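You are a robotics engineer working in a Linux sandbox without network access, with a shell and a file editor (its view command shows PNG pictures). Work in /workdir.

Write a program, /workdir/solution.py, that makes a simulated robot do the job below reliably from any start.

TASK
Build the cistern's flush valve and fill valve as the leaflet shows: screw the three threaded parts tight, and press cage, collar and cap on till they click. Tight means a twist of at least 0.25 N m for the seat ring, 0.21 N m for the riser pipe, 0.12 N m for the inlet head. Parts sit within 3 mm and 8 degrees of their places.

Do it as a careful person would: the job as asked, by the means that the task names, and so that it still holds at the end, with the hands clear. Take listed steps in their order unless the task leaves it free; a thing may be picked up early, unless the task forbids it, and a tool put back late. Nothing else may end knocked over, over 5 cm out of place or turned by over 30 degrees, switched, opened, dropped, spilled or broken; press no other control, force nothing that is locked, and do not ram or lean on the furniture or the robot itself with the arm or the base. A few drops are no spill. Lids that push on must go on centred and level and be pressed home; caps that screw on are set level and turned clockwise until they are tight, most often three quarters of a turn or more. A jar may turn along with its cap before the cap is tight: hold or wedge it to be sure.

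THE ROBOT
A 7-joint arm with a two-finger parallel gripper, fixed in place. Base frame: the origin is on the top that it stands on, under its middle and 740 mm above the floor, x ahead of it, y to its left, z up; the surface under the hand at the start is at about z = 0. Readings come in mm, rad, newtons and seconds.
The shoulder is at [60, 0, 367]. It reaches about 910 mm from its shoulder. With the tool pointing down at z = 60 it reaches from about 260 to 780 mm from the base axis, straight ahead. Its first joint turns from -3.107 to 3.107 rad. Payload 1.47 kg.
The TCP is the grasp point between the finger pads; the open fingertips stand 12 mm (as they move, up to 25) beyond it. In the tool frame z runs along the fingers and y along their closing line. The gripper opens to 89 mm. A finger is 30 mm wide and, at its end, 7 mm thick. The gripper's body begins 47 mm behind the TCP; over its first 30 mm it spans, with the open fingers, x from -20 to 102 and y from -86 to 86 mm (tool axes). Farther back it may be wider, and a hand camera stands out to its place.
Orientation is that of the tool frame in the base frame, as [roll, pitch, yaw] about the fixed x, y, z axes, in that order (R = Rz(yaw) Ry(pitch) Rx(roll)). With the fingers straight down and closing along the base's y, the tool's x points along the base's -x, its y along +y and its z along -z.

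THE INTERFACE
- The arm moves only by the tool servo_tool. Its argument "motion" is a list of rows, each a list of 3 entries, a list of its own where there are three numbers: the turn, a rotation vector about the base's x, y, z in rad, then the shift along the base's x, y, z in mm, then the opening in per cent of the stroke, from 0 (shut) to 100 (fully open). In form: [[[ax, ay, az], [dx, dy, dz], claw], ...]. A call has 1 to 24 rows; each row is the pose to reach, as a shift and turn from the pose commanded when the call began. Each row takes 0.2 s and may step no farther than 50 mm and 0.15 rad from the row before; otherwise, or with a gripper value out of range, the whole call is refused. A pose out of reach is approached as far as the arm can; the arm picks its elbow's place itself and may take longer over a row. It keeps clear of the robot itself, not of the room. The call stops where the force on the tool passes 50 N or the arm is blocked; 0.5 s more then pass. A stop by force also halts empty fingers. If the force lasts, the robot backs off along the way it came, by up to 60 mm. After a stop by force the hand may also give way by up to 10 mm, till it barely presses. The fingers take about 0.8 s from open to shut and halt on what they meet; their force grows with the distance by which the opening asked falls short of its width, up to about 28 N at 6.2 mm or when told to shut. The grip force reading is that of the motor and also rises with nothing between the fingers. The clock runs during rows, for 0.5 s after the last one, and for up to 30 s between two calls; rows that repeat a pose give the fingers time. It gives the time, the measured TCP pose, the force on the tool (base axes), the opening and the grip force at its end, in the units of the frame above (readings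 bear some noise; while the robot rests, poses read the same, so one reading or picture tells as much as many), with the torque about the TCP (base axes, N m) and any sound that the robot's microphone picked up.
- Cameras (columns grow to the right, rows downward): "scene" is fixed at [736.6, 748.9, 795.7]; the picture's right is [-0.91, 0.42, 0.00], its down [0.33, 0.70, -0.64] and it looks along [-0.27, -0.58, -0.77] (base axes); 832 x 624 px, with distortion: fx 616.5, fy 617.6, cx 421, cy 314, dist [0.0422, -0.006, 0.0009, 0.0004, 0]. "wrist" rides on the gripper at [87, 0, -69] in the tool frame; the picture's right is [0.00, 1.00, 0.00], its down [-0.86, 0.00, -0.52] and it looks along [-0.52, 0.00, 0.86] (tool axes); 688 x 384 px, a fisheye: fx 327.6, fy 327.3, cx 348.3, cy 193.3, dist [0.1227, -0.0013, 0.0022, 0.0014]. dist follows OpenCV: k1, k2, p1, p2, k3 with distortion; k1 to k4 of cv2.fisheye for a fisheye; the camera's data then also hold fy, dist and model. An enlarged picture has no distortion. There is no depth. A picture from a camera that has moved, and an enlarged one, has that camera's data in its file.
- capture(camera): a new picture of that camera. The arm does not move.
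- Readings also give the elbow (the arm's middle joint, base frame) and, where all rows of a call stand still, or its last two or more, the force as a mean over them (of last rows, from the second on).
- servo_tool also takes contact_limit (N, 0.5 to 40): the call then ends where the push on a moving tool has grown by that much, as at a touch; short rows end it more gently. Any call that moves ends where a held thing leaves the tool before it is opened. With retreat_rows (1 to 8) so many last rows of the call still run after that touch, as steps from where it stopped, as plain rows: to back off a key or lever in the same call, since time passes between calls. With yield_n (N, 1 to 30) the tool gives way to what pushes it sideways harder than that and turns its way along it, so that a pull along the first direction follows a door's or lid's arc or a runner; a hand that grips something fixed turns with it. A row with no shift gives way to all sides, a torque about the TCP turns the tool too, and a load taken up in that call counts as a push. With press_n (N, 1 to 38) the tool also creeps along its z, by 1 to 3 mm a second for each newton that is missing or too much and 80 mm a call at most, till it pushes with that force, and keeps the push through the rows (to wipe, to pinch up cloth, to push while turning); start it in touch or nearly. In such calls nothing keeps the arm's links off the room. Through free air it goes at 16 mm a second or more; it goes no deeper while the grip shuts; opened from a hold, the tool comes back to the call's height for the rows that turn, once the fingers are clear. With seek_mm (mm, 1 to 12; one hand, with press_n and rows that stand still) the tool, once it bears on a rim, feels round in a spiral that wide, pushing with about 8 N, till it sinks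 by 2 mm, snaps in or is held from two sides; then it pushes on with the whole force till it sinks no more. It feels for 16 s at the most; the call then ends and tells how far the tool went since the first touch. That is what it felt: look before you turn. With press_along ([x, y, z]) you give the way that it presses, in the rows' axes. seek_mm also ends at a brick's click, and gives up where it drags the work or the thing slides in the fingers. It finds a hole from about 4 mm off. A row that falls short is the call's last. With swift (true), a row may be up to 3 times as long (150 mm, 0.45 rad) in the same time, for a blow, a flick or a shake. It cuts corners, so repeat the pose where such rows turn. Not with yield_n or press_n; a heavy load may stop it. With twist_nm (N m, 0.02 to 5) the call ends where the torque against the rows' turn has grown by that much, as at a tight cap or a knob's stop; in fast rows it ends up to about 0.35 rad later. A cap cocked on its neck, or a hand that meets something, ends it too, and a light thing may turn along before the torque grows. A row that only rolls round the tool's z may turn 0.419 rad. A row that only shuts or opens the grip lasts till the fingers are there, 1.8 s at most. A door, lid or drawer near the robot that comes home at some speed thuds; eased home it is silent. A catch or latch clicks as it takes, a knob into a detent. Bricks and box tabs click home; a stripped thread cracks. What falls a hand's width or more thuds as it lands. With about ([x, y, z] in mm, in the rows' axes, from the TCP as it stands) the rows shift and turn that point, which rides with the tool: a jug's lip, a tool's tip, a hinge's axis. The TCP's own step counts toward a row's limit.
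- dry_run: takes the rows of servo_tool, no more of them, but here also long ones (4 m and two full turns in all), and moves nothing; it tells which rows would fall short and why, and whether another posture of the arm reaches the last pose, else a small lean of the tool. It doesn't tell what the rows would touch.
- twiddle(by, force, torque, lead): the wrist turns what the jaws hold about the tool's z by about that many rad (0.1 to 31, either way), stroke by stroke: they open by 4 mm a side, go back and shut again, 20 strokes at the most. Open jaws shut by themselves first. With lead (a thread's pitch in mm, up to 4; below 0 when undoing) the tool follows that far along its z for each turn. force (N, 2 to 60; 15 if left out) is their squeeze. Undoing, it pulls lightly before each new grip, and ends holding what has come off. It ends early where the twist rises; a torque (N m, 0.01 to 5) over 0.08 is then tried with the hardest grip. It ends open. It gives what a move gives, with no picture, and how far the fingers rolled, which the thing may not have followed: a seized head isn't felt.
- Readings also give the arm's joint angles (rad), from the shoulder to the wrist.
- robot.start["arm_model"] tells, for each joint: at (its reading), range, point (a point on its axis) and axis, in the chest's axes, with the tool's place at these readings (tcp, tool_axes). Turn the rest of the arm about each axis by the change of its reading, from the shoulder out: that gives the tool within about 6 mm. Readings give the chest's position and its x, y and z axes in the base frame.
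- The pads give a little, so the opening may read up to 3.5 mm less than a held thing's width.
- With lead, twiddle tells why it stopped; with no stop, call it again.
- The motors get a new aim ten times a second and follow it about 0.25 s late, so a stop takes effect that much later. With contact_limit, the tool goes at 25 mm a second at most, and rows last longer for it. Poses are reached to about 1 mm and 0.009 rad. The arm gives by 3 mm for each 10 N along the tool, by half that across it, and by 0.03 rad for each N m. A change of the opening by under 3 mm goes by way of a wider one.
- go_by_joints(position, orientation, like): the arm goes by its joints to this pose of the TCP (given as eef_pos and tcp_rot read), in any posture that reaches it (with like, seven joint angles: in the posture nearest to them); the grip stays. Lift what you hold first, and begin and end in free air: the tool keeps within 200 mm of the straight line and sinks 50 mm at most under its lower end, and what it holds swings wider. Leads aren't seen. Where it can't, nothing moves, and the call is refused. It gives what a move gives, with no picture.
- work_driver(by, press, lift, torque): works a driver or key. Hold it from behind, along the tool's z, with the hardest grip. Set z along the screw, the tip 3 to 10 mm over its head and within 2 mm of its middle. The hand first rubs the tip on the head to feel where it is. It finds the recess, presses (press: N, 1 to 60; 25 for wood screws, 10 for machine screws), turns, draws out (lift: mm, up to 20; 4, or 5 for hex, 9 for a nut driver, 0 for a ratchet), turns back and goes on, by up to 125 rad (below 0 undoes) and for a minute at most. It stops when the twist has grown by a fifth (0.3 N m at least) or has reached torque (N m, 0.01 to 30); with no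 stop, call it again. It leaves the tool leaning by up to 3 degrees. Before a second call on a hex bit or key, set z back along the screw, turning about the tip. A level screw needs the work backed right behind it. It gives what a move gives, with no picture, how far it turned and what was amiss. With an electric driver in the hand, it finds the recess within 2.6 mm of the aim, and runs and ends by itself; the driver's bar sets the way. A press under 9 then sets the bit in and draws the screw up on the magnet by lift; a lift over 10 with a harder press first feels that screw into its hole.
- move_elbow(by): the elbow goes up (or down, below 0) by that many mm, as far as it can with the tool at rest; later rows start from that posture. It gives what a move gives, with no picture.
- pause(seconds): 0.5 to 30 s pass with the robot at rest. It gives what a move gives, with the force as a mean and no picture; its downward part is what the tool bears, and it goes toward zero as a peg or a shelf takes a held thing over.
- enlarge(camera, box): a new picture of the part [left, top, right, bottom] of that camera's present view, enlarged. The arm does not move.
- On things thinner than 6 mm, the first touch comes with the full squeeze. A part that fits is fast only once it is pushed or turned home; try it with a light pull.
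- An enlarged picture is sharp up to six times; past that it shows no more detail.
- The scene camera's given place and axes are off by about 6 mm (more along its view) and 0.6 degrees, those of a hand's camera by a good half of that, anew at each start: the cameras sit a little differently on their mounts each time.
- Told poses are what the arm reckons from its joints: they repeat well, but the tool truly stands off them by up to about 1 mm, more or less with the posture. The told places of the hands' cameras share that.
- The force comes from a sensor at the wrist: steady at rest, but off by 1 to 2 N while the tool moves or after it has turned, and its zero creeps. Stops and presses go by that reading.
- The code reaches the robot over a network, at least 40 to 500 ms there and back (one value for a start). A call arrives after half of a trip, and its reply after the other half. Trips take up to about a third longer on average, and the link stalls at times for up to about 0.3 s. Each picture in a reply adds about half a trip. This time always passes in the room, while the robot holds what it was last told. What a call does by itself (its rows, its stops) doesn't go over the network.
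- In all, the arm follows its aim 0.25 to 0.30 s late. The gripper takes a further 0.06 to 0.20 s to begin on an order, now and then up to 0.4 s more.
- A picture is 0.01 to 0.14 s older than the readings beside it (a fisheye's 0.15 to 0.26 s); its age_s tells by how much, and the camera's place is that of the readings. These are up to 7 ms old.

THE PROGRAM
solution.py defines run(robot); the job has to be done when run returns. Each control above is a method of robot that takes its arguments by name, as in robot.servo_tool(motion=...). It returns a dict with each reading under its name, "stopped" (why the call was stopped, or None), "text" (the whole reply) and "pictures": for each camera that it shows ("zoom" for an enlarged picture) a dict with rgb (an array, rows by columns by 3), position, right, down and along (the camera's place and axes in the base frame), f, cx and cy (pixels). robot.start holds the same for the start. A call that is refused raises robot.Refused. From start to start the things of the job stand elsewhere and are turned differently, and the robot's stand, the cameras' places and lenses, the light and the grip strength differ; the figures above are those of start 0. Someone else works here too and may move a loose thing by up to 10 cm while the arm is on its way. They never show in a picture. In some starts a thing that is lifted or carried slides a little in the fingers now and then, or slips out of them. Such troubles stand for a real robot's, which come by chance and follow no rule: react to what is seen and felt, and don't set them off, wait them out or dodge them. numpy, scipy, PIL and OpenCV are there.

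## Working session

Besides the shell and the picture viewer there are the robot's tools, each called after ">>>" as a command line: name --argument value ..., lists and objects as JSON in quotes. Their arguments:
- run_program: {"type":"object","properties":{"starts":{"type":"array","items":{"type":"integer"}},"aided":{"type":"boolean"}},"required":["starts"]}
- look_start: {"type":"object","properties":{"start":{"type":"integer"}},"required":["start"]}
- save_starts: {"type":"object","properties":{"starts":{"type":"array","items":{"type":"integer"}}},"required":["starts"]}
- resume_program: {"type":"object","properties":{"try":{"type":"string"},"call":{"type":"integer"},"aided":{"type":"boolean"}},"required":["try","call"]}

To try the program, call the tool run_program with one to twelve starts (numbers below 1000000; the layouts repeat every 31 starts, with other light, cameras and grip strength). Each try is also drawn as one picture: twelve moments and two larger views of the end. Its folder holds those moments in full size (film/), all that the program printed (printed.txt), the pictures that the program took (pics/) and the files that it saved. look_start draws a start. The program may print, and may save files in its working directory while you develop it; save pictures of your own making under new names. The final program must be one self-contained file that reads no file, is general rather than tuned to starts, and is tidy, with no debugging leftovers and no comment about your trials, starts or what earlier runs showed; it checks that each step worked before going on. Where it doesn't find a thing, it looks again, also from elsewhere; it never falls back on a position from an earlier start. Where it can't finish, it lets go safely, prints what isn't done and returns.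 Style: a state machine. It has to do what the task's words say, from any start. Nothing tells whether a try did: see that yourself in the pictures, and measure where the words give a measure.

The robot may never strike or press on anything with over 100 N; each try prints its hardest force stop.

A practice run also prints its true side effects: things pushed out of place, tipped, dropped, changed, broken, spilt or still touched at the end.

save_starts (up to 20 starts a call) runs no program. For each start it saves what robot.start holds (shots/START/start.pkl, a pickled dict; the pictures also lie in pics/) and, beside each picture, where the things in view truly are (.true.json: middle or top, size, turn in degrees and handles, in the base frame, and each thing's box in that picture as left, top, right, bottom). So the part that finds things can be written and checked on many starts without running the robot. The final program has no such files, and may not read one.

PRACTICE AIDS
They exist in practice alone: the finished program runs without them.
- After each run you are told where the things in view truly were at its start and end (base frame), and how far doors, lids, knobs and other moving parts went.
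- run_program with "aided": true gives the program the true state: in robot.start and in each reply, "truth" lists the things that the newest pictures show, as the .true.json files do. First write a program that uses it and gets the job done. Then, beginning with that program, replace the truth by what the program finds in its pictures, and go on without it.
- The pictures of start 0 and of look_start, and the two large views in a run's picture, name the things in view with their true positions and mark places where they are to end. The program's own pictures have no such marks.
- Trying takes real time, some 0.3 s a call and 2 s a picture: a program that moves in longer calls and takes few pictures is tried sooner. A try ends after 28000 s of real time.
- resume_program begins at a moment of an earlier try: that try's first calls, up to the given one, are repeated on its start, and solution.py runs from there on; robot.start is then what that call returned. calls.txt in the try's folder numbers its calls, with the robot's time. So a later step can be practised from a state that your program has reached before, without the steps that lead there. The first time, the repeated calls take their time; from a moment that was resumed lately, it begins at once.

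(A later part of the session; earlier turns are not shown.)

```bash
cd /workdir && cat src/00_head.py src/10_parts.py src/20_vision.py
```

```text
"""Builds a cistern's flush valve and fill valve in the order of the leaflet.

Every part is a solid of revolution. It is found by its colour and its rims, measured again in the
fingers, set on its valve by touch, and looked at once more in its place. Units: mm, rad, N, N m.
"""
from dataclasses import dataclass
from functools import cached_property

import cv2
import numpy as np
from scipy.optimize import least_squares
from scipy.spatial.transform import Rotation

UP = np.array([0.0, 0.0, 1.0])


def unit(v):
    return v / np.maximum(np.linalg.norm(v, axis=-1, keepdims=True), 1e-12)


def turn(vector):
    return Rotation.from_rotvec(vector).as_matrix()


def turn_between(a, b):
    """The shortest turn that takes direction a to direction b."""
    normal = np.cross(a, b)
    return turn(unit(normal) * np.arctan2(np.linalg.norm(normal), a @ b))


def angle_between(a, b):
    return float(np.arctan2(np.linalg.norm(np.cross(a, b)), a @ b))


def heading(angle):
    return np.array([np.cos(angle), np.sin(angle), 0.0])


def bearing(v):
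    return float(np.arctan2(v[1], v[0]))


def wrap(angle):
    return (angle + np.pi) % (2 * np.pi) - np.pi


def level_distance(a, b):
    return float(np.hypot(a[0] - b[0], a[1] - b[1]))


def at_height(point, z):
    return np.array([point[0], point[1], z], float)


def frame_about(axis):
    """Three axes as columns, the last of them the given one."""
    first = unit(np.cross(UP if abs(axis[2]) < 0.7 else [0.0, 1.0, 0.0], axis))
    return np.column_stack([first, np.cross(axis, first), axis])


# ---------------------------------------------------------------------------------------- shapes

class Shape:
    """A solid of revolution, given by the corners (radius, height) of its section."""

    def __init__(self, name, colour, section, reversible=False):
        self.name, self.colour, self.reversible = name, colour, reversible
        self.section = np.array(section, float)
        self.radius, self.height = self.section.max(0)
        self.size = float(np.hypot(2 * self.radius, self.height))
        corners = np.where(self.section == 0, [-1, 0], self.section) * 10 + [0, 5]
        cells = np.zeros((int(self.height * 10) + 12, int(self.radius * 10) + 12), np.uint8)
        cv2.fillPoly(cells, [corners.round().astype(np.int32)], 1)
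        self.cells = cv2.erode(cells, np.ones((5, 5), np.uint8)).astype(bool)

    def sides(self):
        return zip(self.section, np.roll(self.section, -1, 0))

    def holds(self, points):
        """Which points, in the shape's own axes, lie inside its material."""
        row = np.clip(points[..., 2] * 10 + 5.5, 0, self.cells.shape[0] - 1)
        column = np.minimum(np.hypot(points[..., 0], points[..., 1]) * 10 + 0.5, self.cells.shape[1] - 1)
        return self.cells[row.astype(int), column.astype(int)]

    def depth_below_middle(self, axis):
        radii, heights = self.section.T
        return float((radii * np.hypot(axis[0], axis[1]) + (self.height / 2 - heights) * axis[2]).max())

    def lying_slopes(self):
        """How steeply the axis rises when the shape lies on one of the long sides of its hull."""
        hull = cv2.convexHull(self.section.astype(np.float32))[:, 0].astype(float)
        steps = np.roll(hull, -1, 0) - hull
        return [np.arctan2(-dr, dz) for dr, dz in steps if dz > 0.3 * self.height]


@dataclass
class Thing:
    """A shape at a place: its middle, and the direction from its foot to its top."""
    shape: Shape
    middle: np.ndarray
    axis: np.ndarray
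    quality: float = 0.0

    @staticmethod
    def standing(shape, point, foot_z=0.0):
        return Thing(shape, at_height(point, foot_z + shape.height / 2), UP)

    def point(self, height):
        return self.middle + self.axis * (height - self.shape.height / 2)

    @property
    def foot(self):
        return self.point(0.0)

    @property
    def top(self):
        return self.point(self.shape.height)

    @property
    def lowest(self):
        return self.middle[2] - self.shape.depth_below_middle(self.axis)

    @property
    def lean(self):
        return angle_between(self.axis, UP)

    def moved(self, shift, rotation=np.eye(3)):
        return Thing(self.shape, rotation @ self.middle + shift, rotation @ self.axis, self.quality)

    def revolve(self, radii, heights, angles):
        local = np.stack(np.broadcast_arrays(radii * np.cos(angles), radii * np.sin(angles), heights), -1)
        return local.reshape(-1, 3) @ frame_about(self.axis).T + self.foot

    def hides(self, points, eye):
        frame = frame_about(self.axis)
        start, way = (points - self.foot) @ frame, unit(eye - points) @ frame
        skip = np.maximum(((self.middle - points) @ frame * way).sum(1) - self.shape.size / 2, 0.0)
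        steps = skip[:, None] + np.arange(0.4, self.shape.size, max(0.6, self.shape.size / 120))
        return self.shape.holds(start[:, None] + way[:, None] * steps[..., None]).any(1)

    def edges(self, eye, spacing):
        """Points and tangents of the rims and flanks that can be seen from the eye."""
        local = (eye - self.foot) @ frame_about(self.axis)
        away = np.hypot(local[0], local[1])
        points, tangents = [], []
        for (r, z), (next_r, next_z) in self.shape.sides():
            if r == 0:
                continue
            rim = self.revolve(r, z, np.linspace(0, 2 * np.pi, int(2 * np.pi * r / spacing) + 4, False))
            points.append(rim)
            tangents.append(np.cross(self.axis, rim - self.foot) / r)
            if next_r == r and next_z - z > 2.5 and away > r:
                grazing = bearing(local) + np.array([[-1], [1]]) * np.arccos(r / away)
                flank = self.revolve(r, np.arange(z + 0.5, next_z, 0.7 * spacing), grazing)
                points.append(flank)
                tangents.append(np.tile(self.axis, (len(flank), 1)))
        points, tangents = np.concatenate(points), np.concatenate(tangents)
        seen = ~self.hides(points, eye)
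        return points[seen], tangents[seen]

    def distance(self, points):
        """From points to the outside of the thing, its bore counted as filled."""
        along = (points - self.foot) @ self.axis
        across = np.sqrt(np.maximum(((points - self.foot) ** 2).sum(-1) - along ** 2, 0.0))
        nearest = np.inf
        for (r, z), (next_r, next_z) in self.shape.sides():
            if next_z - z > 2.5:
                low = 0.0 if z < 2.5 else z
                high = self.shape.height if next_z > self.shape.height - 2.5 else next_z
                gaps = np.stack([across - max(r, next_r), np.maximum(low - along, along - high)], -1)
                nearest = np.minimum(nearest, signed_length(gaps))
        return nearest


@dataclass
class Block:
    """A box: its middle, its axes as columns and half of its size."""
    middle: np.ndarray
    axes: np.ndarray
    half: tuple

    def distance(self, points):
        return signed_length(np.abs((points - self.middle) @ self.axes) - self.half)

    def hides(self, points, eye):
        start, way = (points - self.middle) @ self.axes, (eye - points) @ self.axes + 1e-9
        one, other = (-np.array(self.half) - start) / way, (self.half - start) / way
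        enter, leave = np.minimum(one, other).max(1), np.maximum(one, other).min(1)
        return (enter < leave) & (leave > 0) & (enter < 1)


def signed_length(gaps):
    return np.linalg.norm(np.maximum(gaps, 0.0), axis=-1) + np.minimum(gaps.max(-1), 0.0)


GASKET = Shape("outlet gasket", "black", [
    (22.5, 0), (28.5, 0), (28.5, 8), (22.5, 8), (21.5, 7), (21.5, 1)], reversible=True)
WASHER = Shape("inlet washer", "black", [
    (9.5, 0), (14.9, 0), (14.9, 8), (9.5, 8), (8.5, 7), (8.5, 1)], reversible=True)
SEAT = Shape("seat ring", "grey", [
    (22.4, 0), (27.8, 0), (27.8, 18), (24.4, 18), (24.4, 27.2), (23.6, 28), (22.4, 28), (21.4, 27),
    (21.4, 18), (13.4, 18), (13.4, 15), (21.4, 15), (21.4, 1)])
RISER = Shape("riser pipe", "grey", [
    (9.3, 0), (15.2, 0), (15.2, 20.5), (10, 20.5), (10, 55), (15, 55), (15, 58), (10, 58), (10, 133),
    (9, 134), (7.2, 134), (6.2, 133), (6.2, 19), (8.3, 19), (8.3, 1)])
SEAL = Shape("flush seal", "red", [
    (13.5, 0), (20.5, 0), (20.5, 7), (13.5, 7), (12.5, 6), (12.5, 1)], reversible=True)
FILL_FLOAT = Shape("fill float", "blue", [
    (12.2, 0), (24, 0), (26, 2), (26, 42), (24, 44), (12.2, 44), (10.7, 42.5), (10.7, 1.5)], reversible=True)
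TUBE = Shape("overflow tube", "white", [
    (9, 0), (10.8, 0), (12, 1.2), (12, 10), (19, 10), (19, 14), (12.5, 14), (12.5, 46), (16, 46),
    (16, 49), (12.5, 49), (12.5, 149), (11.5, 150), (9, 150)])
FILTER = Shape("inlet filter", "yellow", [
    (0, 0), (4.4, 0), (5.65, 1.25), (5.65, 20), (8.5, 20), (8.5, 28), (7.5, 29), (0, 29)])
FLUSH_FLOAT = Shape("flush float", "green", [
    (14.3, 0), (19.5, 0), (20.5, 1), (20.5, 25), (19.5, 26), (14.3, 26), (13.1, 24.8), (13.1, 1.2)],
    reversible=True)
HEAD = Shape("inlet head", "white", [
    (11.7, 0), (19, 0), (19, 28), (17, 28), (17, 36.2), (16.2, 37), (15.1, 37), (14.3, 36.2), (14.3, 28),
    (3.9, 28), (3.9, 25.5), (10.5, 25.5), (10.5, 1.2)])
CAGE = Shape("guide cage", "teal", [
    (25.8, 0), (28, 0), (28, 91.5), (26.5, 93), (13.4, 93), (13.4, 90), (24.8, 88), (24.8, 1)])
DIAPHRAGM = Shape("diaphragm", "orange", [
    (0, 0), (12.9, 0), (13.7, 0.8), (13.7, 4.5), (6, 4.5), (6, 15), (5, 16), (0, 16)])
COLLAR = Shape("overflow collar", "blue", [
    (13.9, 0), (15.9, 0), (15.9, 13), (20, 13), (20, 28), (17, 28), (17, 16), (9.5, 16), (9.5, 10.5),
    (12.9, 10.5), (12.9, 1)])
CAP = Shape("head cap", "green", [
    (18.4, 0), (20.5, 0), (20.5, 19), (18.5, 21), (0, 21), (0, 17), (17.4, 17), (17.4, 1)])
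OUTLET = Shape("outlet", "white", [(17, 0), (20.8, 0), (20.8, 21), (19.7, 22), (17, 22)])
INLET = Shape("inlet", "yellow", [(4, 0), (7.9, 0), (7.9, 23), (6.8, 24), (4, 24)])
PARTS = [GASKET, WASHER, SEAT, RISER, SEAL, FILL_FLOAT, TUBE, FILTER, FLUSH_FLOAT, HEAD, CAGE, DIAPHRAGM, COLLAR, CAP]
FLOOR_Z = 30.0
PEG_BLOCK_Z = 14.0


# ---------------------------------------------------------------------------------------- seeing

# Hue (middle and half width, degrees), saturation and brightness (1 is the table's) of each paint,
# in a picture that is balanced so that the table has TABLE_COLOUR.
PAINTS = {
    "red": (2, 12, 0.48, 1.0, 0.2, 9), "orange": (19, 9, 0.67, 1.0, 0.25, 9),
    "yellow": (44, 11, 0.6, 1.0, 0.3, 9), "green": (112, 32, 0.3, 1.0, 0.12, 9),
    "teal": (176, 22, 0.3, 1.0, 0.12, 9), "blue": (217, 17, 0.35, 1.0, 0.12, 9),
    "black": (0, 180, 0.0, 0.5, 0.0, 0.45), "grey": (0, 180, 0.0, 0.19, 0.35, 1.05),
    "white": (0, 180, 0.0, 0.22, 0.8, 9), "wood": (27, 8, 0.45, 0.8, 0.3, 9),
}
TABLE_COLOUR = np.array([165.0, 148.0, 115.0])
DIRECTIONS = 8


class View:
    """A picture with its camera. mount corrects the told place: a shift and a turn in camera axes."""

    def __init__(self, picture, mount=np.zeros(6), balance=np.ones(3)):
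        self.picture, self.balance = picture, balance
        self.rgb = np.asarray(picture["rgb"], np.float32)
        self.extent = np.array(self.rgb.shape[1::-1])
        self.focal = np.array([picture["f"], picture.get("fy", picture["f"])])
        self.centre = np.array([picture["cx"], picture["cy"]])
        self.remount(mount)

    def remount(self, mount):
        axes = np.array([self.picture[name] for name in ("right", "down", "along")], float)
        self.eye = self.picture["position"] + mount[:3] @ axes
        self.axes = turn(mount[3:]) @ axes

    def shrunk(self, factor):
        picture = dict(self.picture, rgb=cv2.resize(self.rgb, None, None, factor, factor, cv2.INTER_AREA))
        view = View(picture, balance=self.balance)
        view.eye, view.axes = self.eye, self.axes
        view.focal, view.centre = self.focal * factor, (self.centre + 0.5) * factor - 0.5
        return view

    def spread(self, angle):
        """How far from the picture's centre, in focal lengths, a ray at this angle falls."""
        model, k = self.picture.get("model"), self.picture.get("dist")
        if model == "fisheye":
            return angle * np.polyval([*k[::-1], 1.0], angle ** 2)
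        slope = np.tan(np.minimum(angle, 1.0 if model == "radial" else 1.5))
        return slope * np.polyval([k[4], k[1], k[0], 1.0], slope ** 2) if model == "radial" else slope

    def project(self, points):
        local = (points - self.eye) @ self.axes.T
        angle = np.arctan2(np.hypot(local[..., 0], local[..., 1]), local[..., 2])
        return unit(local[..., :2]) * self.spread(angle)[..., None] * self.focal + self.centre

    def meet(self, pixels, z):
        """Where the rays of these pixels reach the height z."""
        offset = (pixels - self.centre) / self.focal
        angles = np.linspace(0, 1.5, 1500)
        angle = np.interp(np.linalg.norm(offset, axis=-1, keepdims=True), self.spread(angles), angles)
        rays = np.concatenate([unit(offset) * np.sin(angle), np.cos(angle)], -1) @ self.axes
        return self.eye + rays * (z - self.eye[2]) / np.minimum(rays[..., 2:], -1e-3)

    def scale(self, point):
        return self.focal[0] / np.linalg.norm(point - self.eye)

    def shows(self, pixels, margin=2):
        return ((pixels >= margin) & (pixels < self.extent - 1 - margin)).all(-1)

    def sample(self, image, points):
        """The image's values at these points; NaN outside the picture."""
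        pixels = self.project(points)
        column, row = np.moveaxis(np.clip(pixels.round().astype(int), 0, self.extent - 1), -1, 0)
        values = image[row, column].astype(float)
        values[~self.shows(pixels)] = np.nan
        return values

    def table_balance(self, point):
        """The gains that give the table round this point its usual hue."""
        grid = np.mgrid[-240:241:8, -240:241:8, 0:1].reshape(3, -1).T + at_height(point, 0)
        colours = self.sample(cv2.blur(self.rgb, (3, 3)), grid) + 1.0
        tints = np.log(colours / colours[:, 1:2])[np.isfinite(colours[:, 0])]
        usual = np.median(tints, 0)
        for _ in range(4):
            off = np.linalg.norm(tints - usual, axis=1)
            usual = np.median(tints[off <= np.median(off)], 0)
        return TABLE_COLOUR / TABLE_COLOUR[1] / np.exp(usual)

    @cached_property
    def hsv(self):
        hue, saturation, value = cv2.split(cv2.cvtColor(
            cv2.GaussianBlur(self.rgb, (0, 0), 0.7) * self.balance.astype(np.float32), cv2.COLOR_RGB2HSV))
        table = (np.abs(hue - 40) < 12) & (np.abs(saturation - 0.31) < 0.07)
        return hue, saturation, value / max(np.median(value[table] if table.mean() > 0.05 else value), 1.0)

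    def paint(self, colour):
        middle, width, dull, vivid, dark, bright = PAINTS[colour]
        hue, saturation, value = self.hsv
        return ((np.abs((hue - middle + 180) % 360 - 180) <= width) & (saturation >= dull)
                & (saturation <= vivid) & (value >= dark) & (value <= bright)).astype(np.float32)

    @cached_property
    def gradients(self):
        smooth = cv2.GaussianBlur(np.log(self.rgb + 25), (0, 0), 0.9)
        return cv2.Sobel(smooth, cv2.CV_32F, 1, 0) / 8, cv2.Sobel(smooth, cv2.CV_32F, 0, 1) / 8

    @cached_property
    def edge_maps(self):
        """For each direction of an edge's normal, how surely such an edge passes each pixel."""
        gx, gy = self.gradients
        cosine, sine = (gx * gx - gy * gy).sum(2), 2 * (gx * gy).sum(2)
        strength = np.hypot(cosine, sine) ** 0.5
        ridge = strength / (cv2.dilate(strength, np.ones((3, 3), np.uint8)) + 1e-6)
        sure = np.clip((strength - 0.01) / 0.03, 0, 1) * np.clip(2 * ridge - 0.5, 0, 1)
        doubled = np.arctan2(sine, cosine)
        return [sure * np.clip(1.7 - np.abs(wrap(doubled - 2 * np.pi * k / DIRECTIONS)) * 1.6, 0, 1)
                for k in range(DIRECTIONS)]

    def outline(self, thing, spacing, screens=()):
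        """The thing's visible edges: points, their pixels and their normals in the picture."""
        points, tangents = thing.edges(self.eye, spacing)
        for screen in screens:
            seen = ~screen.hides(points, self.eye)
            points, tangents = points[seen], tangents[seen]
        pixels = self.project(points)
        return points, pixels, unit(self.project(points + 0.02 * tangents) - pixels)[:, ::-1] * [1, -1]

    def silhouette(self, thing):
        """Pixels that the thing covers, and pixels just beside it."""
        radii, heights = thing.shape.section.T[..., None]
        rims = self.project(thing.revolve(radii, heights, np.linspace(0, 2 * np.pi, 17))).reshape(-1, 17, 2)
        corner = rims.min((0, 1)).astype(int) - 8
        rims = ((rims - corner) * 16).astype(np.int32)
        mask = np.zeros(rims.max((0, 1))[::-1] // 16 + 8, np.uint8)
        for rim, following in zip(rims, np.roll(rims, -1, 0)):
            for quad in np.stack([rim[:-1], rim[1:], following[1:], following[:-1]], 1):
                cv2.fillConvexPoly(mask, quad, 1, cv2.LINE_8, 4)
        beside = cv2.dilate(mask, np.ones((9, 9), np.uint8)) - cv2.dilate(mask, np.ones((3, 3), np.uint8))
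        groups = [np.argwhere(m)[:, ::-1] + corner for m in (mask, beside)]
        return [g[(np.arange(60) * 0.618 % 1 * len(g)).astype(int)] for g in groups]

    def nearest_edges(self, pixels, normals, reach):
        """How far along its normal each pixel has an edge, and whether it has one."""
        offsets = np.arange(-np.ceil(reach) - 1, np.ceil(reach) + 1.1, 0.5)
        places = (pixels[:, None] + offsets[:, None] * normals[:, None]).astype(np.float32)
        gx, gy = (cv2.remap(g, places, None, cv2.INTER_LINEAR) for g in self.gradients)
        nx, ny = normals.T[..., None, None]
        strength = np.linalg.norm(gx * nx + gy * ny, axis=2)
        before, here, after = strength[:, :-4], strength[:, 2:-2], strength[:, 4:]
        peak = ((here > strength[:, 1:-3]) & (here >= strength[:, 3:-1]) & (here > 0.018)
                & (here > 2.5 * np.linalg.norm(gx * ny - gy * nx, axis=2)[:, 2:-2]))
        exact = offsets[2:-2] + np.clip((before - after) / (2 * (before - 2 * here + after) - 1e-9), -0.5, 0.5)
        best = (peak * np.sqrt(here) * np.exp(-(1.5 * exact / reach) ** 2)).argmax(1)
        return exact[np.arange(len(best)), best], peak.any(1)


def slide_template(view, thing, reach, screens=(), paint=None):
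    """Slides the thing's picture by up to reach pixels; returns the best score and its shift."""
    scale = view.scale(thing.middle)
    _, pixels, normals = view.outline(thing, max(2.0 / scale, thing.shape.size / 40), screens)
    if len(pixels) < 8:
        return 0.0, np.zeros(2)
    side = 2 * reach + 1

    def mean_over(images, places):
        total = np.zeros((side, side), np.float32)
        for image, (left, top) in zip(images, places.round().astype(int) - reach):
            window = image[max(top, 0):max(top + side, 0), max(left, 0):max(left + side, 0)]
            row, column = max(-top, 0), max(-left, 0)
            total[row:row + window.shape[0], column:column + window.shape[1]] += window
        return total / len(places)

    bins = (np.arctan2(normals[:, 1], normals[:, 0]) / np.pi * DIRECTIONS).round().astype(int) % DIRECTIONS
    score = mean_over([view.edge_maps[k] for k in bins], pixels)
    if paint is not None:
        inside, beside = (mean_over([paint] * len(group), group) for group in view.silhouette(thing))
        score *= np.clip(inside * 1.8, 0, 1) * (1 - 0.5 * beside)
    row, column = np.unravel_index(cv2.GaussianBlur(score, (0, 0), 0.7).argmax(), score.shape)
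    return float(score[row, column]), np.array([column, row], float) - reach


def fallen_axes(shape):
    """The ways in which the axis of a part that has fallen over may point."""
    count = 72 if shape.height > 80 else 24
    angles = np.linspace(0, 2 * np.pi, count, False)[:count // 2 if shape.reversible else count]
    lying = [heading(a) * np.cos(slope) + UP * np.sin(slope) for slope in shape.lying_slopes() for a in angles]
    return lying if shape.reversible else lying + [-UP]


def scan(view, shape, axes, floor=0.0, admit=lambda point: True, cell=48):
    """The likeliest places of a shape on a level surface, anywhere in the view, the best first."""
    paint = view.paint(shape.colour)
    cover = cv2.boxFilter(paint, -1, (cell + 16, cell + 16), normalize=False)
    pixels = np.mgrid[cell // 3:view.extent[0]:cell, cell // 3:view.extent[1]:cell].reshape(2, -1).T
    found = []
    for pixel, point in zip(pixels, view.meet(pixels, shape.radius)):
        painted = cover[pixel[1], pixel[0]]
        if not admit(point) or not 40 * view.scale(point) ** 2 < painted:
            continue
        tries = []
        for axis in axes:
            z = floor + shape.depth_below_middle(axis)
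            score, shift = slide_template(view, Thing(shape, view.meet(pixel, z), axis), cell // 2 + 2, paint=paint)
            tries.append(Thing(shape, view.meet(pixel + shift, z), axis, score))
        for thing in sorted(tries, key=lambda t: -t.quality)[:3]:
            if thing.quality > 0.12:
                score, shift = slide_template(view, thing, 4, paint=paint)
                middle = view.meet(view.project(thing.middle) + shift, thing.middle[2])
                found.append(Thing(shape, middle, thing.axis, score))
    distinct = []
    for thing in sorted(found, key=lambda t: -t.quality):
        if admit(thing.middle) and all(level_distance(thing.middle, t.middle) > shape.size / 2 for t in distinct):
            distinct.append(thing)
    return distinct


def home_in(view, thing, reach, screens=(), by_colour=True):
    """Shifts a thing on its level, by up to reach mm, to where it suits the picture best."""
    small = view.shrunk(min(1.0, max(70 / thing.shape.size, 1.0) / view.scale(thing.middle)))
    paint = small.paint(thing.shape.colour) if by_colour else None
    score, shift = slide_template(small, thing, int(reach * small.scale(thing.middle)) + 1, screens, paint)
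    return Thing(thing.shape, small.meet(small.project(thing.middle) + shift, thing.middle[2]), thing.axis, score)


def edge_pairs(view, thing, reach, screens=()):
    """The thing's edge points that have a picture edge within reach mm, with that edge and its normal;
    and the share of all its edge points that lie right on one."""
    scale = view.scale(thing.middle)
    points, pixels, normals = view.outline(thing, max(1.5 / scale, thing.shape.radius / 14), screens)
    total, shown = len(points), view.shows(pixels)
    points, pixels, normals = points[shown], pixels[shown], normals[shown]
    if len(points) < 12:
        return points[:0], pixels[:0], normals[:0], 0.0
    offsets, found = view.nearest_edges(pixels, normals, max(reach * scale, 1.5))
    share = (found & (np.abs(offsets) < max(0.2 * scale, 0.8))).sum() / max(len(points), 0.7 * total)
    return points[found], (pixels + offsets[:, None] * normals)[found], normals[found], float(share)


def softened(errors):
    """Residuals whose squares grow only logarithmically, so that stray edges count for little."""
    return np.sign(errors) * np.sqrt(np.log1p(errors ** 2))


def fit(view, start, shift_doubt, lean_doubt, screens=(), prior=None, axes=np.eye(3), reaches=(1.2, 0.7, 0.4, 0.3)):
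    """Fits a thing to the picture's edges. The doubts tell how far it may be from the prior along and
    about the given axes."""
    prior = prior or start
    doubts = np.concatenate([np.broadcast_to(shift_doubt, 3), np.broadcast_to(lean_doubt, 3)])
    thing, scale = start, view.scale(start.middle)
    for reach in reaches:
        points, edges, normals, _ = edge_pairs(view, thing, reach, screens)
        if len(points) < 12:
            return Thing(start.shape, start.middle, start.axis)
        noise = max(0.3 * reach, 0.4 / scale)
        weight = np.sqrt(60 / max(len(points), 60))
        offset = np.concatenate([(thing.middle - prior.middle) @ axes, np.cross(prior.axis, thing.axis) @ axes])

        def residuals(x):
            step = x * doubts
            moved = (points - thing.middle) @ turn(axes @ step[3:]).T + thing.middle + axes @ step[:3]
            errors = ((view.project(moved) - edges) * normals).sum(1) / scale
            return np.concatenate([weight * softened(errors / noise), x + offset / doubts])

        step = least_squares(residuals, np.zeros(6), method="lm", max_nfev=80).x * doubts
        thing = Thing(thing.shape, thing.middle + axes @ step[:3], turn(axes @ step[3:]) @ thing.axis)
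    thing.quality = edge_pairs(view, thing, 0.3, screens)[3]
    return thing
```

```bash
cd /workdir && cat src/30_arm.py src/40_room.py src/50_eyes.py
```

```text
# ---------------------------------------------------------------------------------------- moving

SHOULDER = np.array([60.0, 0.0, 367.0])
STROKE = 88.8


class Setback(Exception):
    """An action did not work out; the job goes on after a fresh look."""


class Dropped(Setback):
    """The fingers no longer hold their part."""


@dataclass
class Pose:
    position: np.ndarray
    rotation: np.ndarray

    def shifted(self, shift):
        return Pose(self.position + shift, self.rotation)

    def turned(self, rotation, pivot):
        return Pose(pivot + rotation @ (self.position - pivot), rotation @ self.rotation)

    def towards(self, other, share):
        return Pose(self.position + share * (other.position - self.position),
                    turn(share * self.turn_to(other)) @ self.rotation)

    def turn_to(self, other):
        return Rotation.from_matrix(other.rotation @ self.rotation.T).as_rotvec()

    def to_world(self, thing):
        return thing.moved(self.position, self.rotation)

    def to_tool(self, thing):
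        return thing.moved(-self.position @ self.rotation, self.rotation.T)

    @property
    def wrist(self):
        """About where the forearm ends."""
        along = self.rotation[:, 2]
        above = self.position - 247 * along
        return above + 76 * unit(np.cross(np.cross(UP, above - SHOULDER), along))

    @property
    def in_reach(self):
        return 122 < np.linalg.norm(self.wrist - SHOULDER) < 638

    def polar(self):
        """Distance and bearing from the shoulder, height, roll from that bearing, and two leans."""
        swing = Rotation.from_matrix(turn_between(-UP, self.rotation[:, 2]))
        azimuth = bearing(self.position - SHOULDER)
        roll = wrap(bearing(swing.inv().apply(self.rotation[:, 0])) - azimuth)
        leans = (turn(-azimuth * UP) @ swing.as_rotvec())[:2]
        return np.array([level_distance(self.position, SHOULDER), azimuth, self.position[2], roll, *leans])

    @staticmethod
    def from_polar(values):
        distance, azimuth, z, roll, *leans = values
        return Pose(at_height(SHOULDER + distance * heading(azimuth), z),
                    turn(azimuth * UP) @ turn([*leans, 0.0]) @ facing(roll))


def facing(yaw, pitch=0.0):
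    """Fingers down with the camera on the side of yaw, then pitched about their closing line."""
    return np.column_stack([heading(yaw), heading(yaw - np.pi / 2), -UP]) @ turn([0.0, pitch, 0.0])


def tip_depth(width):
    """How far the fingertips stand beyond the TCP; they swing on links 55 mm long."""
    return np.sqrt(55.0 ** 2 - (width / 2 - 9.0) ** 2) - 30.0


def straight(start, goal, step=40.0, turn_step=0.13):
    count = max(np.linalg.norm(goal.position - start.position) / step,
                np.linalg.norm(start.turn_to(goal)) / turn_step)
    return [start.towards(goal, share) for share in np.linspace(0, 1, int(count) + 2)[1:]]


class Arm:
    """Moves the tool, and keeps track of the commanded pose, from which all rows are counted."""

    def __init__(self, robot):
        self.robot, self.reply = robot, robot.start
        self.aim, self.aim_readings = self.pose, 1
        self.claw = min(100.0, 100 * self.opening / STROKE)
        self.held = None
        self.held_width = 0.0
        self.sounds = ""
        self.at_rest = True

    @property
    def pose(self):
        return Pose(np.array(self.reply["eef_pos"], float),
                    Rotation.from_euler("xyz", self.reply["tcp_rot"]).as_matrix())

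    @property
    def opening(self):
        return float(self.reply["opening"])

    @property
    def force(self):
        return np.array(self.reply["ft_force"], float)

    def polar(self):
        """The commanded pose, its roll counted the way round that the last joint is wound."""
        values = self.aim.polar()
        if abs(values[3]) > 2.0 and values[3] * self.reply["joint angles"][6] > 0:
            values[3] -= 2 * np.pi * np.sign(values[3])
        return values

    def call(self, control, **arguments):
        self.reply = getattr(self.robot, control)(**arguments)
        self.sounds += " ".join(line for line in self.reply["text"].splitlines() if line.startswith("sound"))
        self.at_rest = control == "pause"
        return self.reply["stopped"]

    def rest(self):
        if not self.at_rest:
            self.call("pause", seconds=0.5)
            self.check_hold()

    def check_hold(self):
        if self.held and self.opening < max(self.held_width - 14, 4):
            name, self.held = self.held.shape.name, None
            raise Dropped(f"the {name} slipped out of the fingers")

    def forget_aim(self):
        self.aim, self.aim_readings = self.pose, 0

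    def follow(self, poses, **options):
        """Runs through the poses; returns why it stopped early, or None."""
        stopped = None
        for first in range(0, len(poses), 24):
            batch = poses[first:first + 24]
            rows = [[self.aim.turn_to(p).tolist(), (p.position - self.aim.position).tolist(), self.claw]
                    for p in batch]
            stopped = self.call("servo_tool", motion=rows, **options)
            self.aim = batch[-1]
            if "press_n" in options or "yield_n" in options:
                self.forget_aim()
            elif stopped or np.linalg.norm(self.pose.position - self.aim.position) > 16:
                stopped = stopped or "the arm fell short"
                self.forget_aim()
            elif np.linalg.norm(self.force) < 3 and np.linalg.norm(rows[-1][1]) > 8:
                self.aim_readings += 1
                self.aim = self.aim.towards(self.pose, 1 / min(self.aim_readings, 6))
            self.check_hold()
            if stopped:
                break
        return stopped

    def glide(self, poses):
        stopped = self.follow(poses)
        if stopped:
            raise Setback(f"a free move ended early ({stopped})")

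    def move(self, goal, step=30.0):
        self.glide(straight(self.aim, goal, step))

    def rise(self, by, step=20.0):
        self.move(self.aim.shifted(by * UP), step)

    def feel(self, goal, limit, step=5.0):
        """Moves towards the goal till something is touched; tells whether it was."""
        return bool(self.follow(straight(self.aim, goal, step), contact_limit=limit))

    def open_to(self, width):
        self.held = None
        self.claw = float(np.clip(100 * width / STROKE, 0, 100))
        self.follow([self.aim])

    def fingers(self):
        pose, half = self.pose, self.opening / 2
        return [Block(pose.position + pose.rotation @ [0, side * (half + y), tip_depth(self.opening) - z],
                      pose.rotation, size)
                for side in (-1, 1) for y, z, size in ((3.5, 25, (16, 4.2, 26)), (10, 45, (16, 9, 34)))]


# ---------------------------------------------------------------------------------------- keeping clear

ROBOT_BODY = [Block(np.array([1.0, 42.0, 50.0]), np.eye(3), (138, 174, 51)),
              Block(np.array([60.0, 0.0, 270.0]), np.eye(3), (55, 55, 170)),
              Block(np.array([-103.0, 168.0, 500.0]), np.eye(3), (30, 30, 500))]
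ROLLS = np.radians(np.arange(-150, 151, 15))


def hand_balls(width):
    """Balls (x, y, z, radius) that cover the hand, in the tool's axes."""
    half, tip = width / 2, tip_depth(width)
    balls = [(0, 0, -67, 21), (0, 0, -180, 46), (0, 0, -240, 50), (0, 0, -290, 50), (-47, 0, -102, 22),
             (-47, 0, -127, 22), (93, 0, -79, 22), (70, 0, -96, 13), (50, 0, -110, 13)]
    for side in (-1, 1):
        balls += [(x, side * (half + 3.5), tip - z, 3.7) for x in (-12, -6, 0, 6, 12) for z in (3, 10)]
        balls += [(x, side * (half + 6.5), tip - z, 7) for x in (-9, 0, 9) for z in (18, 28, 40)]
        balls += [(0, side * (half + y), tip - z, 13) for y, z in ((12, 44), (24, 60), (35, 76))]
        balls += [(0, side * 32, -67, 21), (0, side * 24, -95, 31), (0, side * 15, -130, 40)]
    return np.array(balls, float)


def hand_clearances(poses, width, obstacles, held=None):
    """For each pose, the least gap from hand, forearm and held part to the obstacles."""
    balls = hand_balls(width)
    if held:
        heights = np.linspace(3, held.shape.height - 3, int(held.shape.height / 15) + 2)[:, None]
        skin = held.revolve(held.shape.radius - 3, heights, np.arange(10) * np.pi / 5)
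        balls = np.vstack([balls, np.column_stack([skin, np.full(len(skin), 4.0)])])
    centres = []
    for pose in poses:
        wrist = pose.wrist
        bend = np.sqrt(max(325 ** 2 - np.sum((wrist - SHOULDER) ** 2) / 4, 0.0))
        forearm = np.linspace(wrist, (wrist + SHOULDER) / 2 + 0.5 * bend * UP, 7)
        centres.append(np.vstack([balls[:, :3] @ pose.rotation.T + pose.position, forearm]))
    centres, radii = np.array(centres), np.concatenate([balls[:, 3], np.full(7, 52.0)])
    gaps = np.full(len(poses), 150.0)
    for obstacle in obstacles:
        extent = obstacle.shape.size / 2 if isinstance(obstacle, Thing) else np.linalg.norm(obstacle.half)
        near = (np.linalg.norm(centres - obstacle.middle, axis=2) - radii).min(1) - extent < gaps
        if near.any():
            gaps[near] = np.minimum(gaps[near], (obstacle.distance(centres[near]) - radii).min(1))
    return gaps


def lowest_of_hand(pose, width):
    balls = hand_balls(width)
    return float((balls[:, :3] @ pose.rotation[2] - balls[:, 3]).min() + pose.position[2])


def sweep(start, goal):
    """Poses from one set of polar values to another, slow at both ends and never beyond reach."""
    change = goal - start
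    length = np.linalg.norm([change[0], change[1] * max(start[0], goal[0]), change[2]])
    angle = abs(change[1] + change[3]) + np.hypot(*change[4:]) + abs(change[1]) * np.abs([start[4:], goal[4:]]).max()
    count = max(length / 45, angle / 0.14)
    steps = np.array([0.5, *np.ones(int(count)), 0.5] if count > 0.5 else [1.0])
    poses = []
    for share in np.cumsum(steps) / steps.sum():
        values = start + share * change
        while np.linalg.norm(Pose.from_polar(values).wrist - SHOULDER) > 642 and values[0] > 400:
            values[0] -= 2
        poses.append(Pose.from_polar(values))
    return poses


def route(start, goal, width, obstacles, held):
    """Up, across and down again, at the least height that clears everything well."""
    ends = [Pose.from_polar(values) for values in (start, goal)]
    tight = min(10.0, hand_clearances(ends, width, obstacles, held).min() - 2)
    best = None
    for height in np.arange(max(start[2], goal[2]), max(start[2], goal[2], 440) + 1, 25):
        corners = [start, start.copy(), goal.copy(), goal]
        for corner in corners[1:3]:
            corner[0] += np.clip(230 - corner[0], 0, 0.4 * (height - corner[2]))
            corner[2] = height
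        up, across, down = (sweep(a, b) if np.abs(a - b).max() > 1e-6 else [] for a, b in zip(corners, corners[1:]))
        poses = up + across + down or ends[1:]
        gaps = hand_clearances(poses, width, obstacles, held)
        spare = min(gaps.min() - tight, gaps[len(up) + 1:len(up) + len(across) - 2].min(initial=99) - 30)
        if best is None or spare > best[0] + 1:
            best = spare, poses
        if spare >= 0:
            return poses
    return best[1]


def find_panel(view, colour, inside, outside, centres, yaws):
    """Place and turn of a flat thing: its paint shows at the points inside, and not at those outside."""
    paint = cv2.GaussianBlur(view.paint(colour), (0, 0), 1.5)
    weights = np.concatenate([np.full(len(inside), 1 / len(inside)), np.full(len(outside), -1 / len(outside))])
    pattern = np.vstack([inside, outside])
    best = (-np.inf, None, None)
    for step in (5.0, 1.5, None):
        for yaw in yaws:
            scores = np.nan_to_num(view.sample(paint, centres[:, None] + pattern @ turn(yaw * UP).T), nan=0.4) @ weights
            best = max(best, (scores.max(), centres[scores.argmax()], yaw), key=lambda entry: entry[0])
        if step:
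            centres, yaws = best[1] + level_grid(4 * step, step), best[2] + np.arange(-4, 5) * step / 150
    return best


def level_grid(reach, step):
    return np.mgrid[-reach:reach + 0.01:step, -reach:reach + 0.01:step, 0:1].reshape(3, -1).T


def border(half_length, half_width, z=0.0):
    """Points round a level rectangle."""
    run = np.linspace(-0.9, 0.9, 10)
    return np.array([(x * half_length, y * half_width, z)
                     for side in (-1, 1) for t in run for x, y in ((t, side), (side, t))])


# ---------------------------------------------------------------------------------------- cameras

MOUNT_DOUBTS = {"scene": np.array([6, 6, 10, 0.01, 0.01, 0.01]), "wrist": np.array([3.5, 3.5, 4, 0.005, 0.005, 0.005])}


class Cameras:
    """Takes pictures, and knows how each camera truly sits and how it tints."""

    def __init__(self, robot, arm):
        self.robot, self.arm = robot, arm
        self.mounts = {name: np.zeros(6) for name in MOUNT_DOUBTS}
        self.balances = {name: np.ones(3) for name in MOUNT_DOUBTS}
        self.latest = {}

    def view(self, camera, picture):
        return View(picture, self.mounts[camera], self.balances[camera])

    def wide(self, camera):
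        self.arm.rest()
        picture = self.robot.capture(camera=camera)["pictures"][camera]
        self.latest[camera] = picture, self.arm.pose
        return self.view(camera, picture)

    def present(self, camera):
        """The camera where it is now, with an old picture."""
        picture, then = self.latest[camera]
        view, now = self.view(camera, picture), self.arm.pose
        if camera == "wrist":
            change = now.rotation @ then.rotation.T
            view.eye, view.axes = now.position + change @ (view.eye - then.position), view.axes @ change.T
        return view

    def close_up(self, camera, thing, margin):
        """An enlarged picture of the thing and of margin mm round it; None if it is out of view."""
        self.arm.rest()
        view = self.present(camera)
        if not view.shows(view.project(thing.middle)):
            return None
        hull = view.project(thing.revolve(thing.shape.radius, np.array([[0], [thing.shape.height]]), np.arange(12) / 1.9))
        middle = (hull.min(0) + hull.max(0)) / 2
        half = np.maximum(np.ptp(hull, axis=0) / 2 + margin * view.scale(thing.middle), view.extent[0] / 11)
        box = np.clip([middle - half, middle + half], 0, view.extent).astype(int)
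        return self.view(camera, self.robot.enlarge(camera=camera, box=box.ravel().tolist())["pictures"]["zoom"])

    def calibrate(self, camera, sightings, things, doubt):
        """Finds the camera's mount, and the level places of the things, from sightings
        (view, index of the thing, the thing as fitted in that view). Returns the things."""
        marks = [view.project(seen.middle) for view, _, seen in sightings]
        ranges = [np.linalg.norm(seen.middle - view.eye) for view, _, seen in sightings]

        def placed(x):
            return [thing.moved(at_height(x[6 + 2 * i:] * doubt, 0)) for i, thing in enumerate(things)]

        def residuals(x):
            errors = [x]
            for (view, index, _), mark, distance in zip(sightings, marks, ranges):
                view.remount(x[:6] * MOUNT_DOUBTS[camera])
                point = placed(x)[index].middle
                errors += [(view.project(point) - mark) / view.scale(point) / (0.2 + distance / 2000),
                           [(np.linalg.norm(point - view.eye) / distance - 1) / 0.01]]
            return np.concatenate(errors)

        x = least_squares(residuals, np.zeros(6 + 2 * len(things)), loss="soft_l1", f_scale=2.0).x
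        self.mounts[camera] = x[:6] * MOUNT_DOUBTS[camera]
        return placed(x)
```

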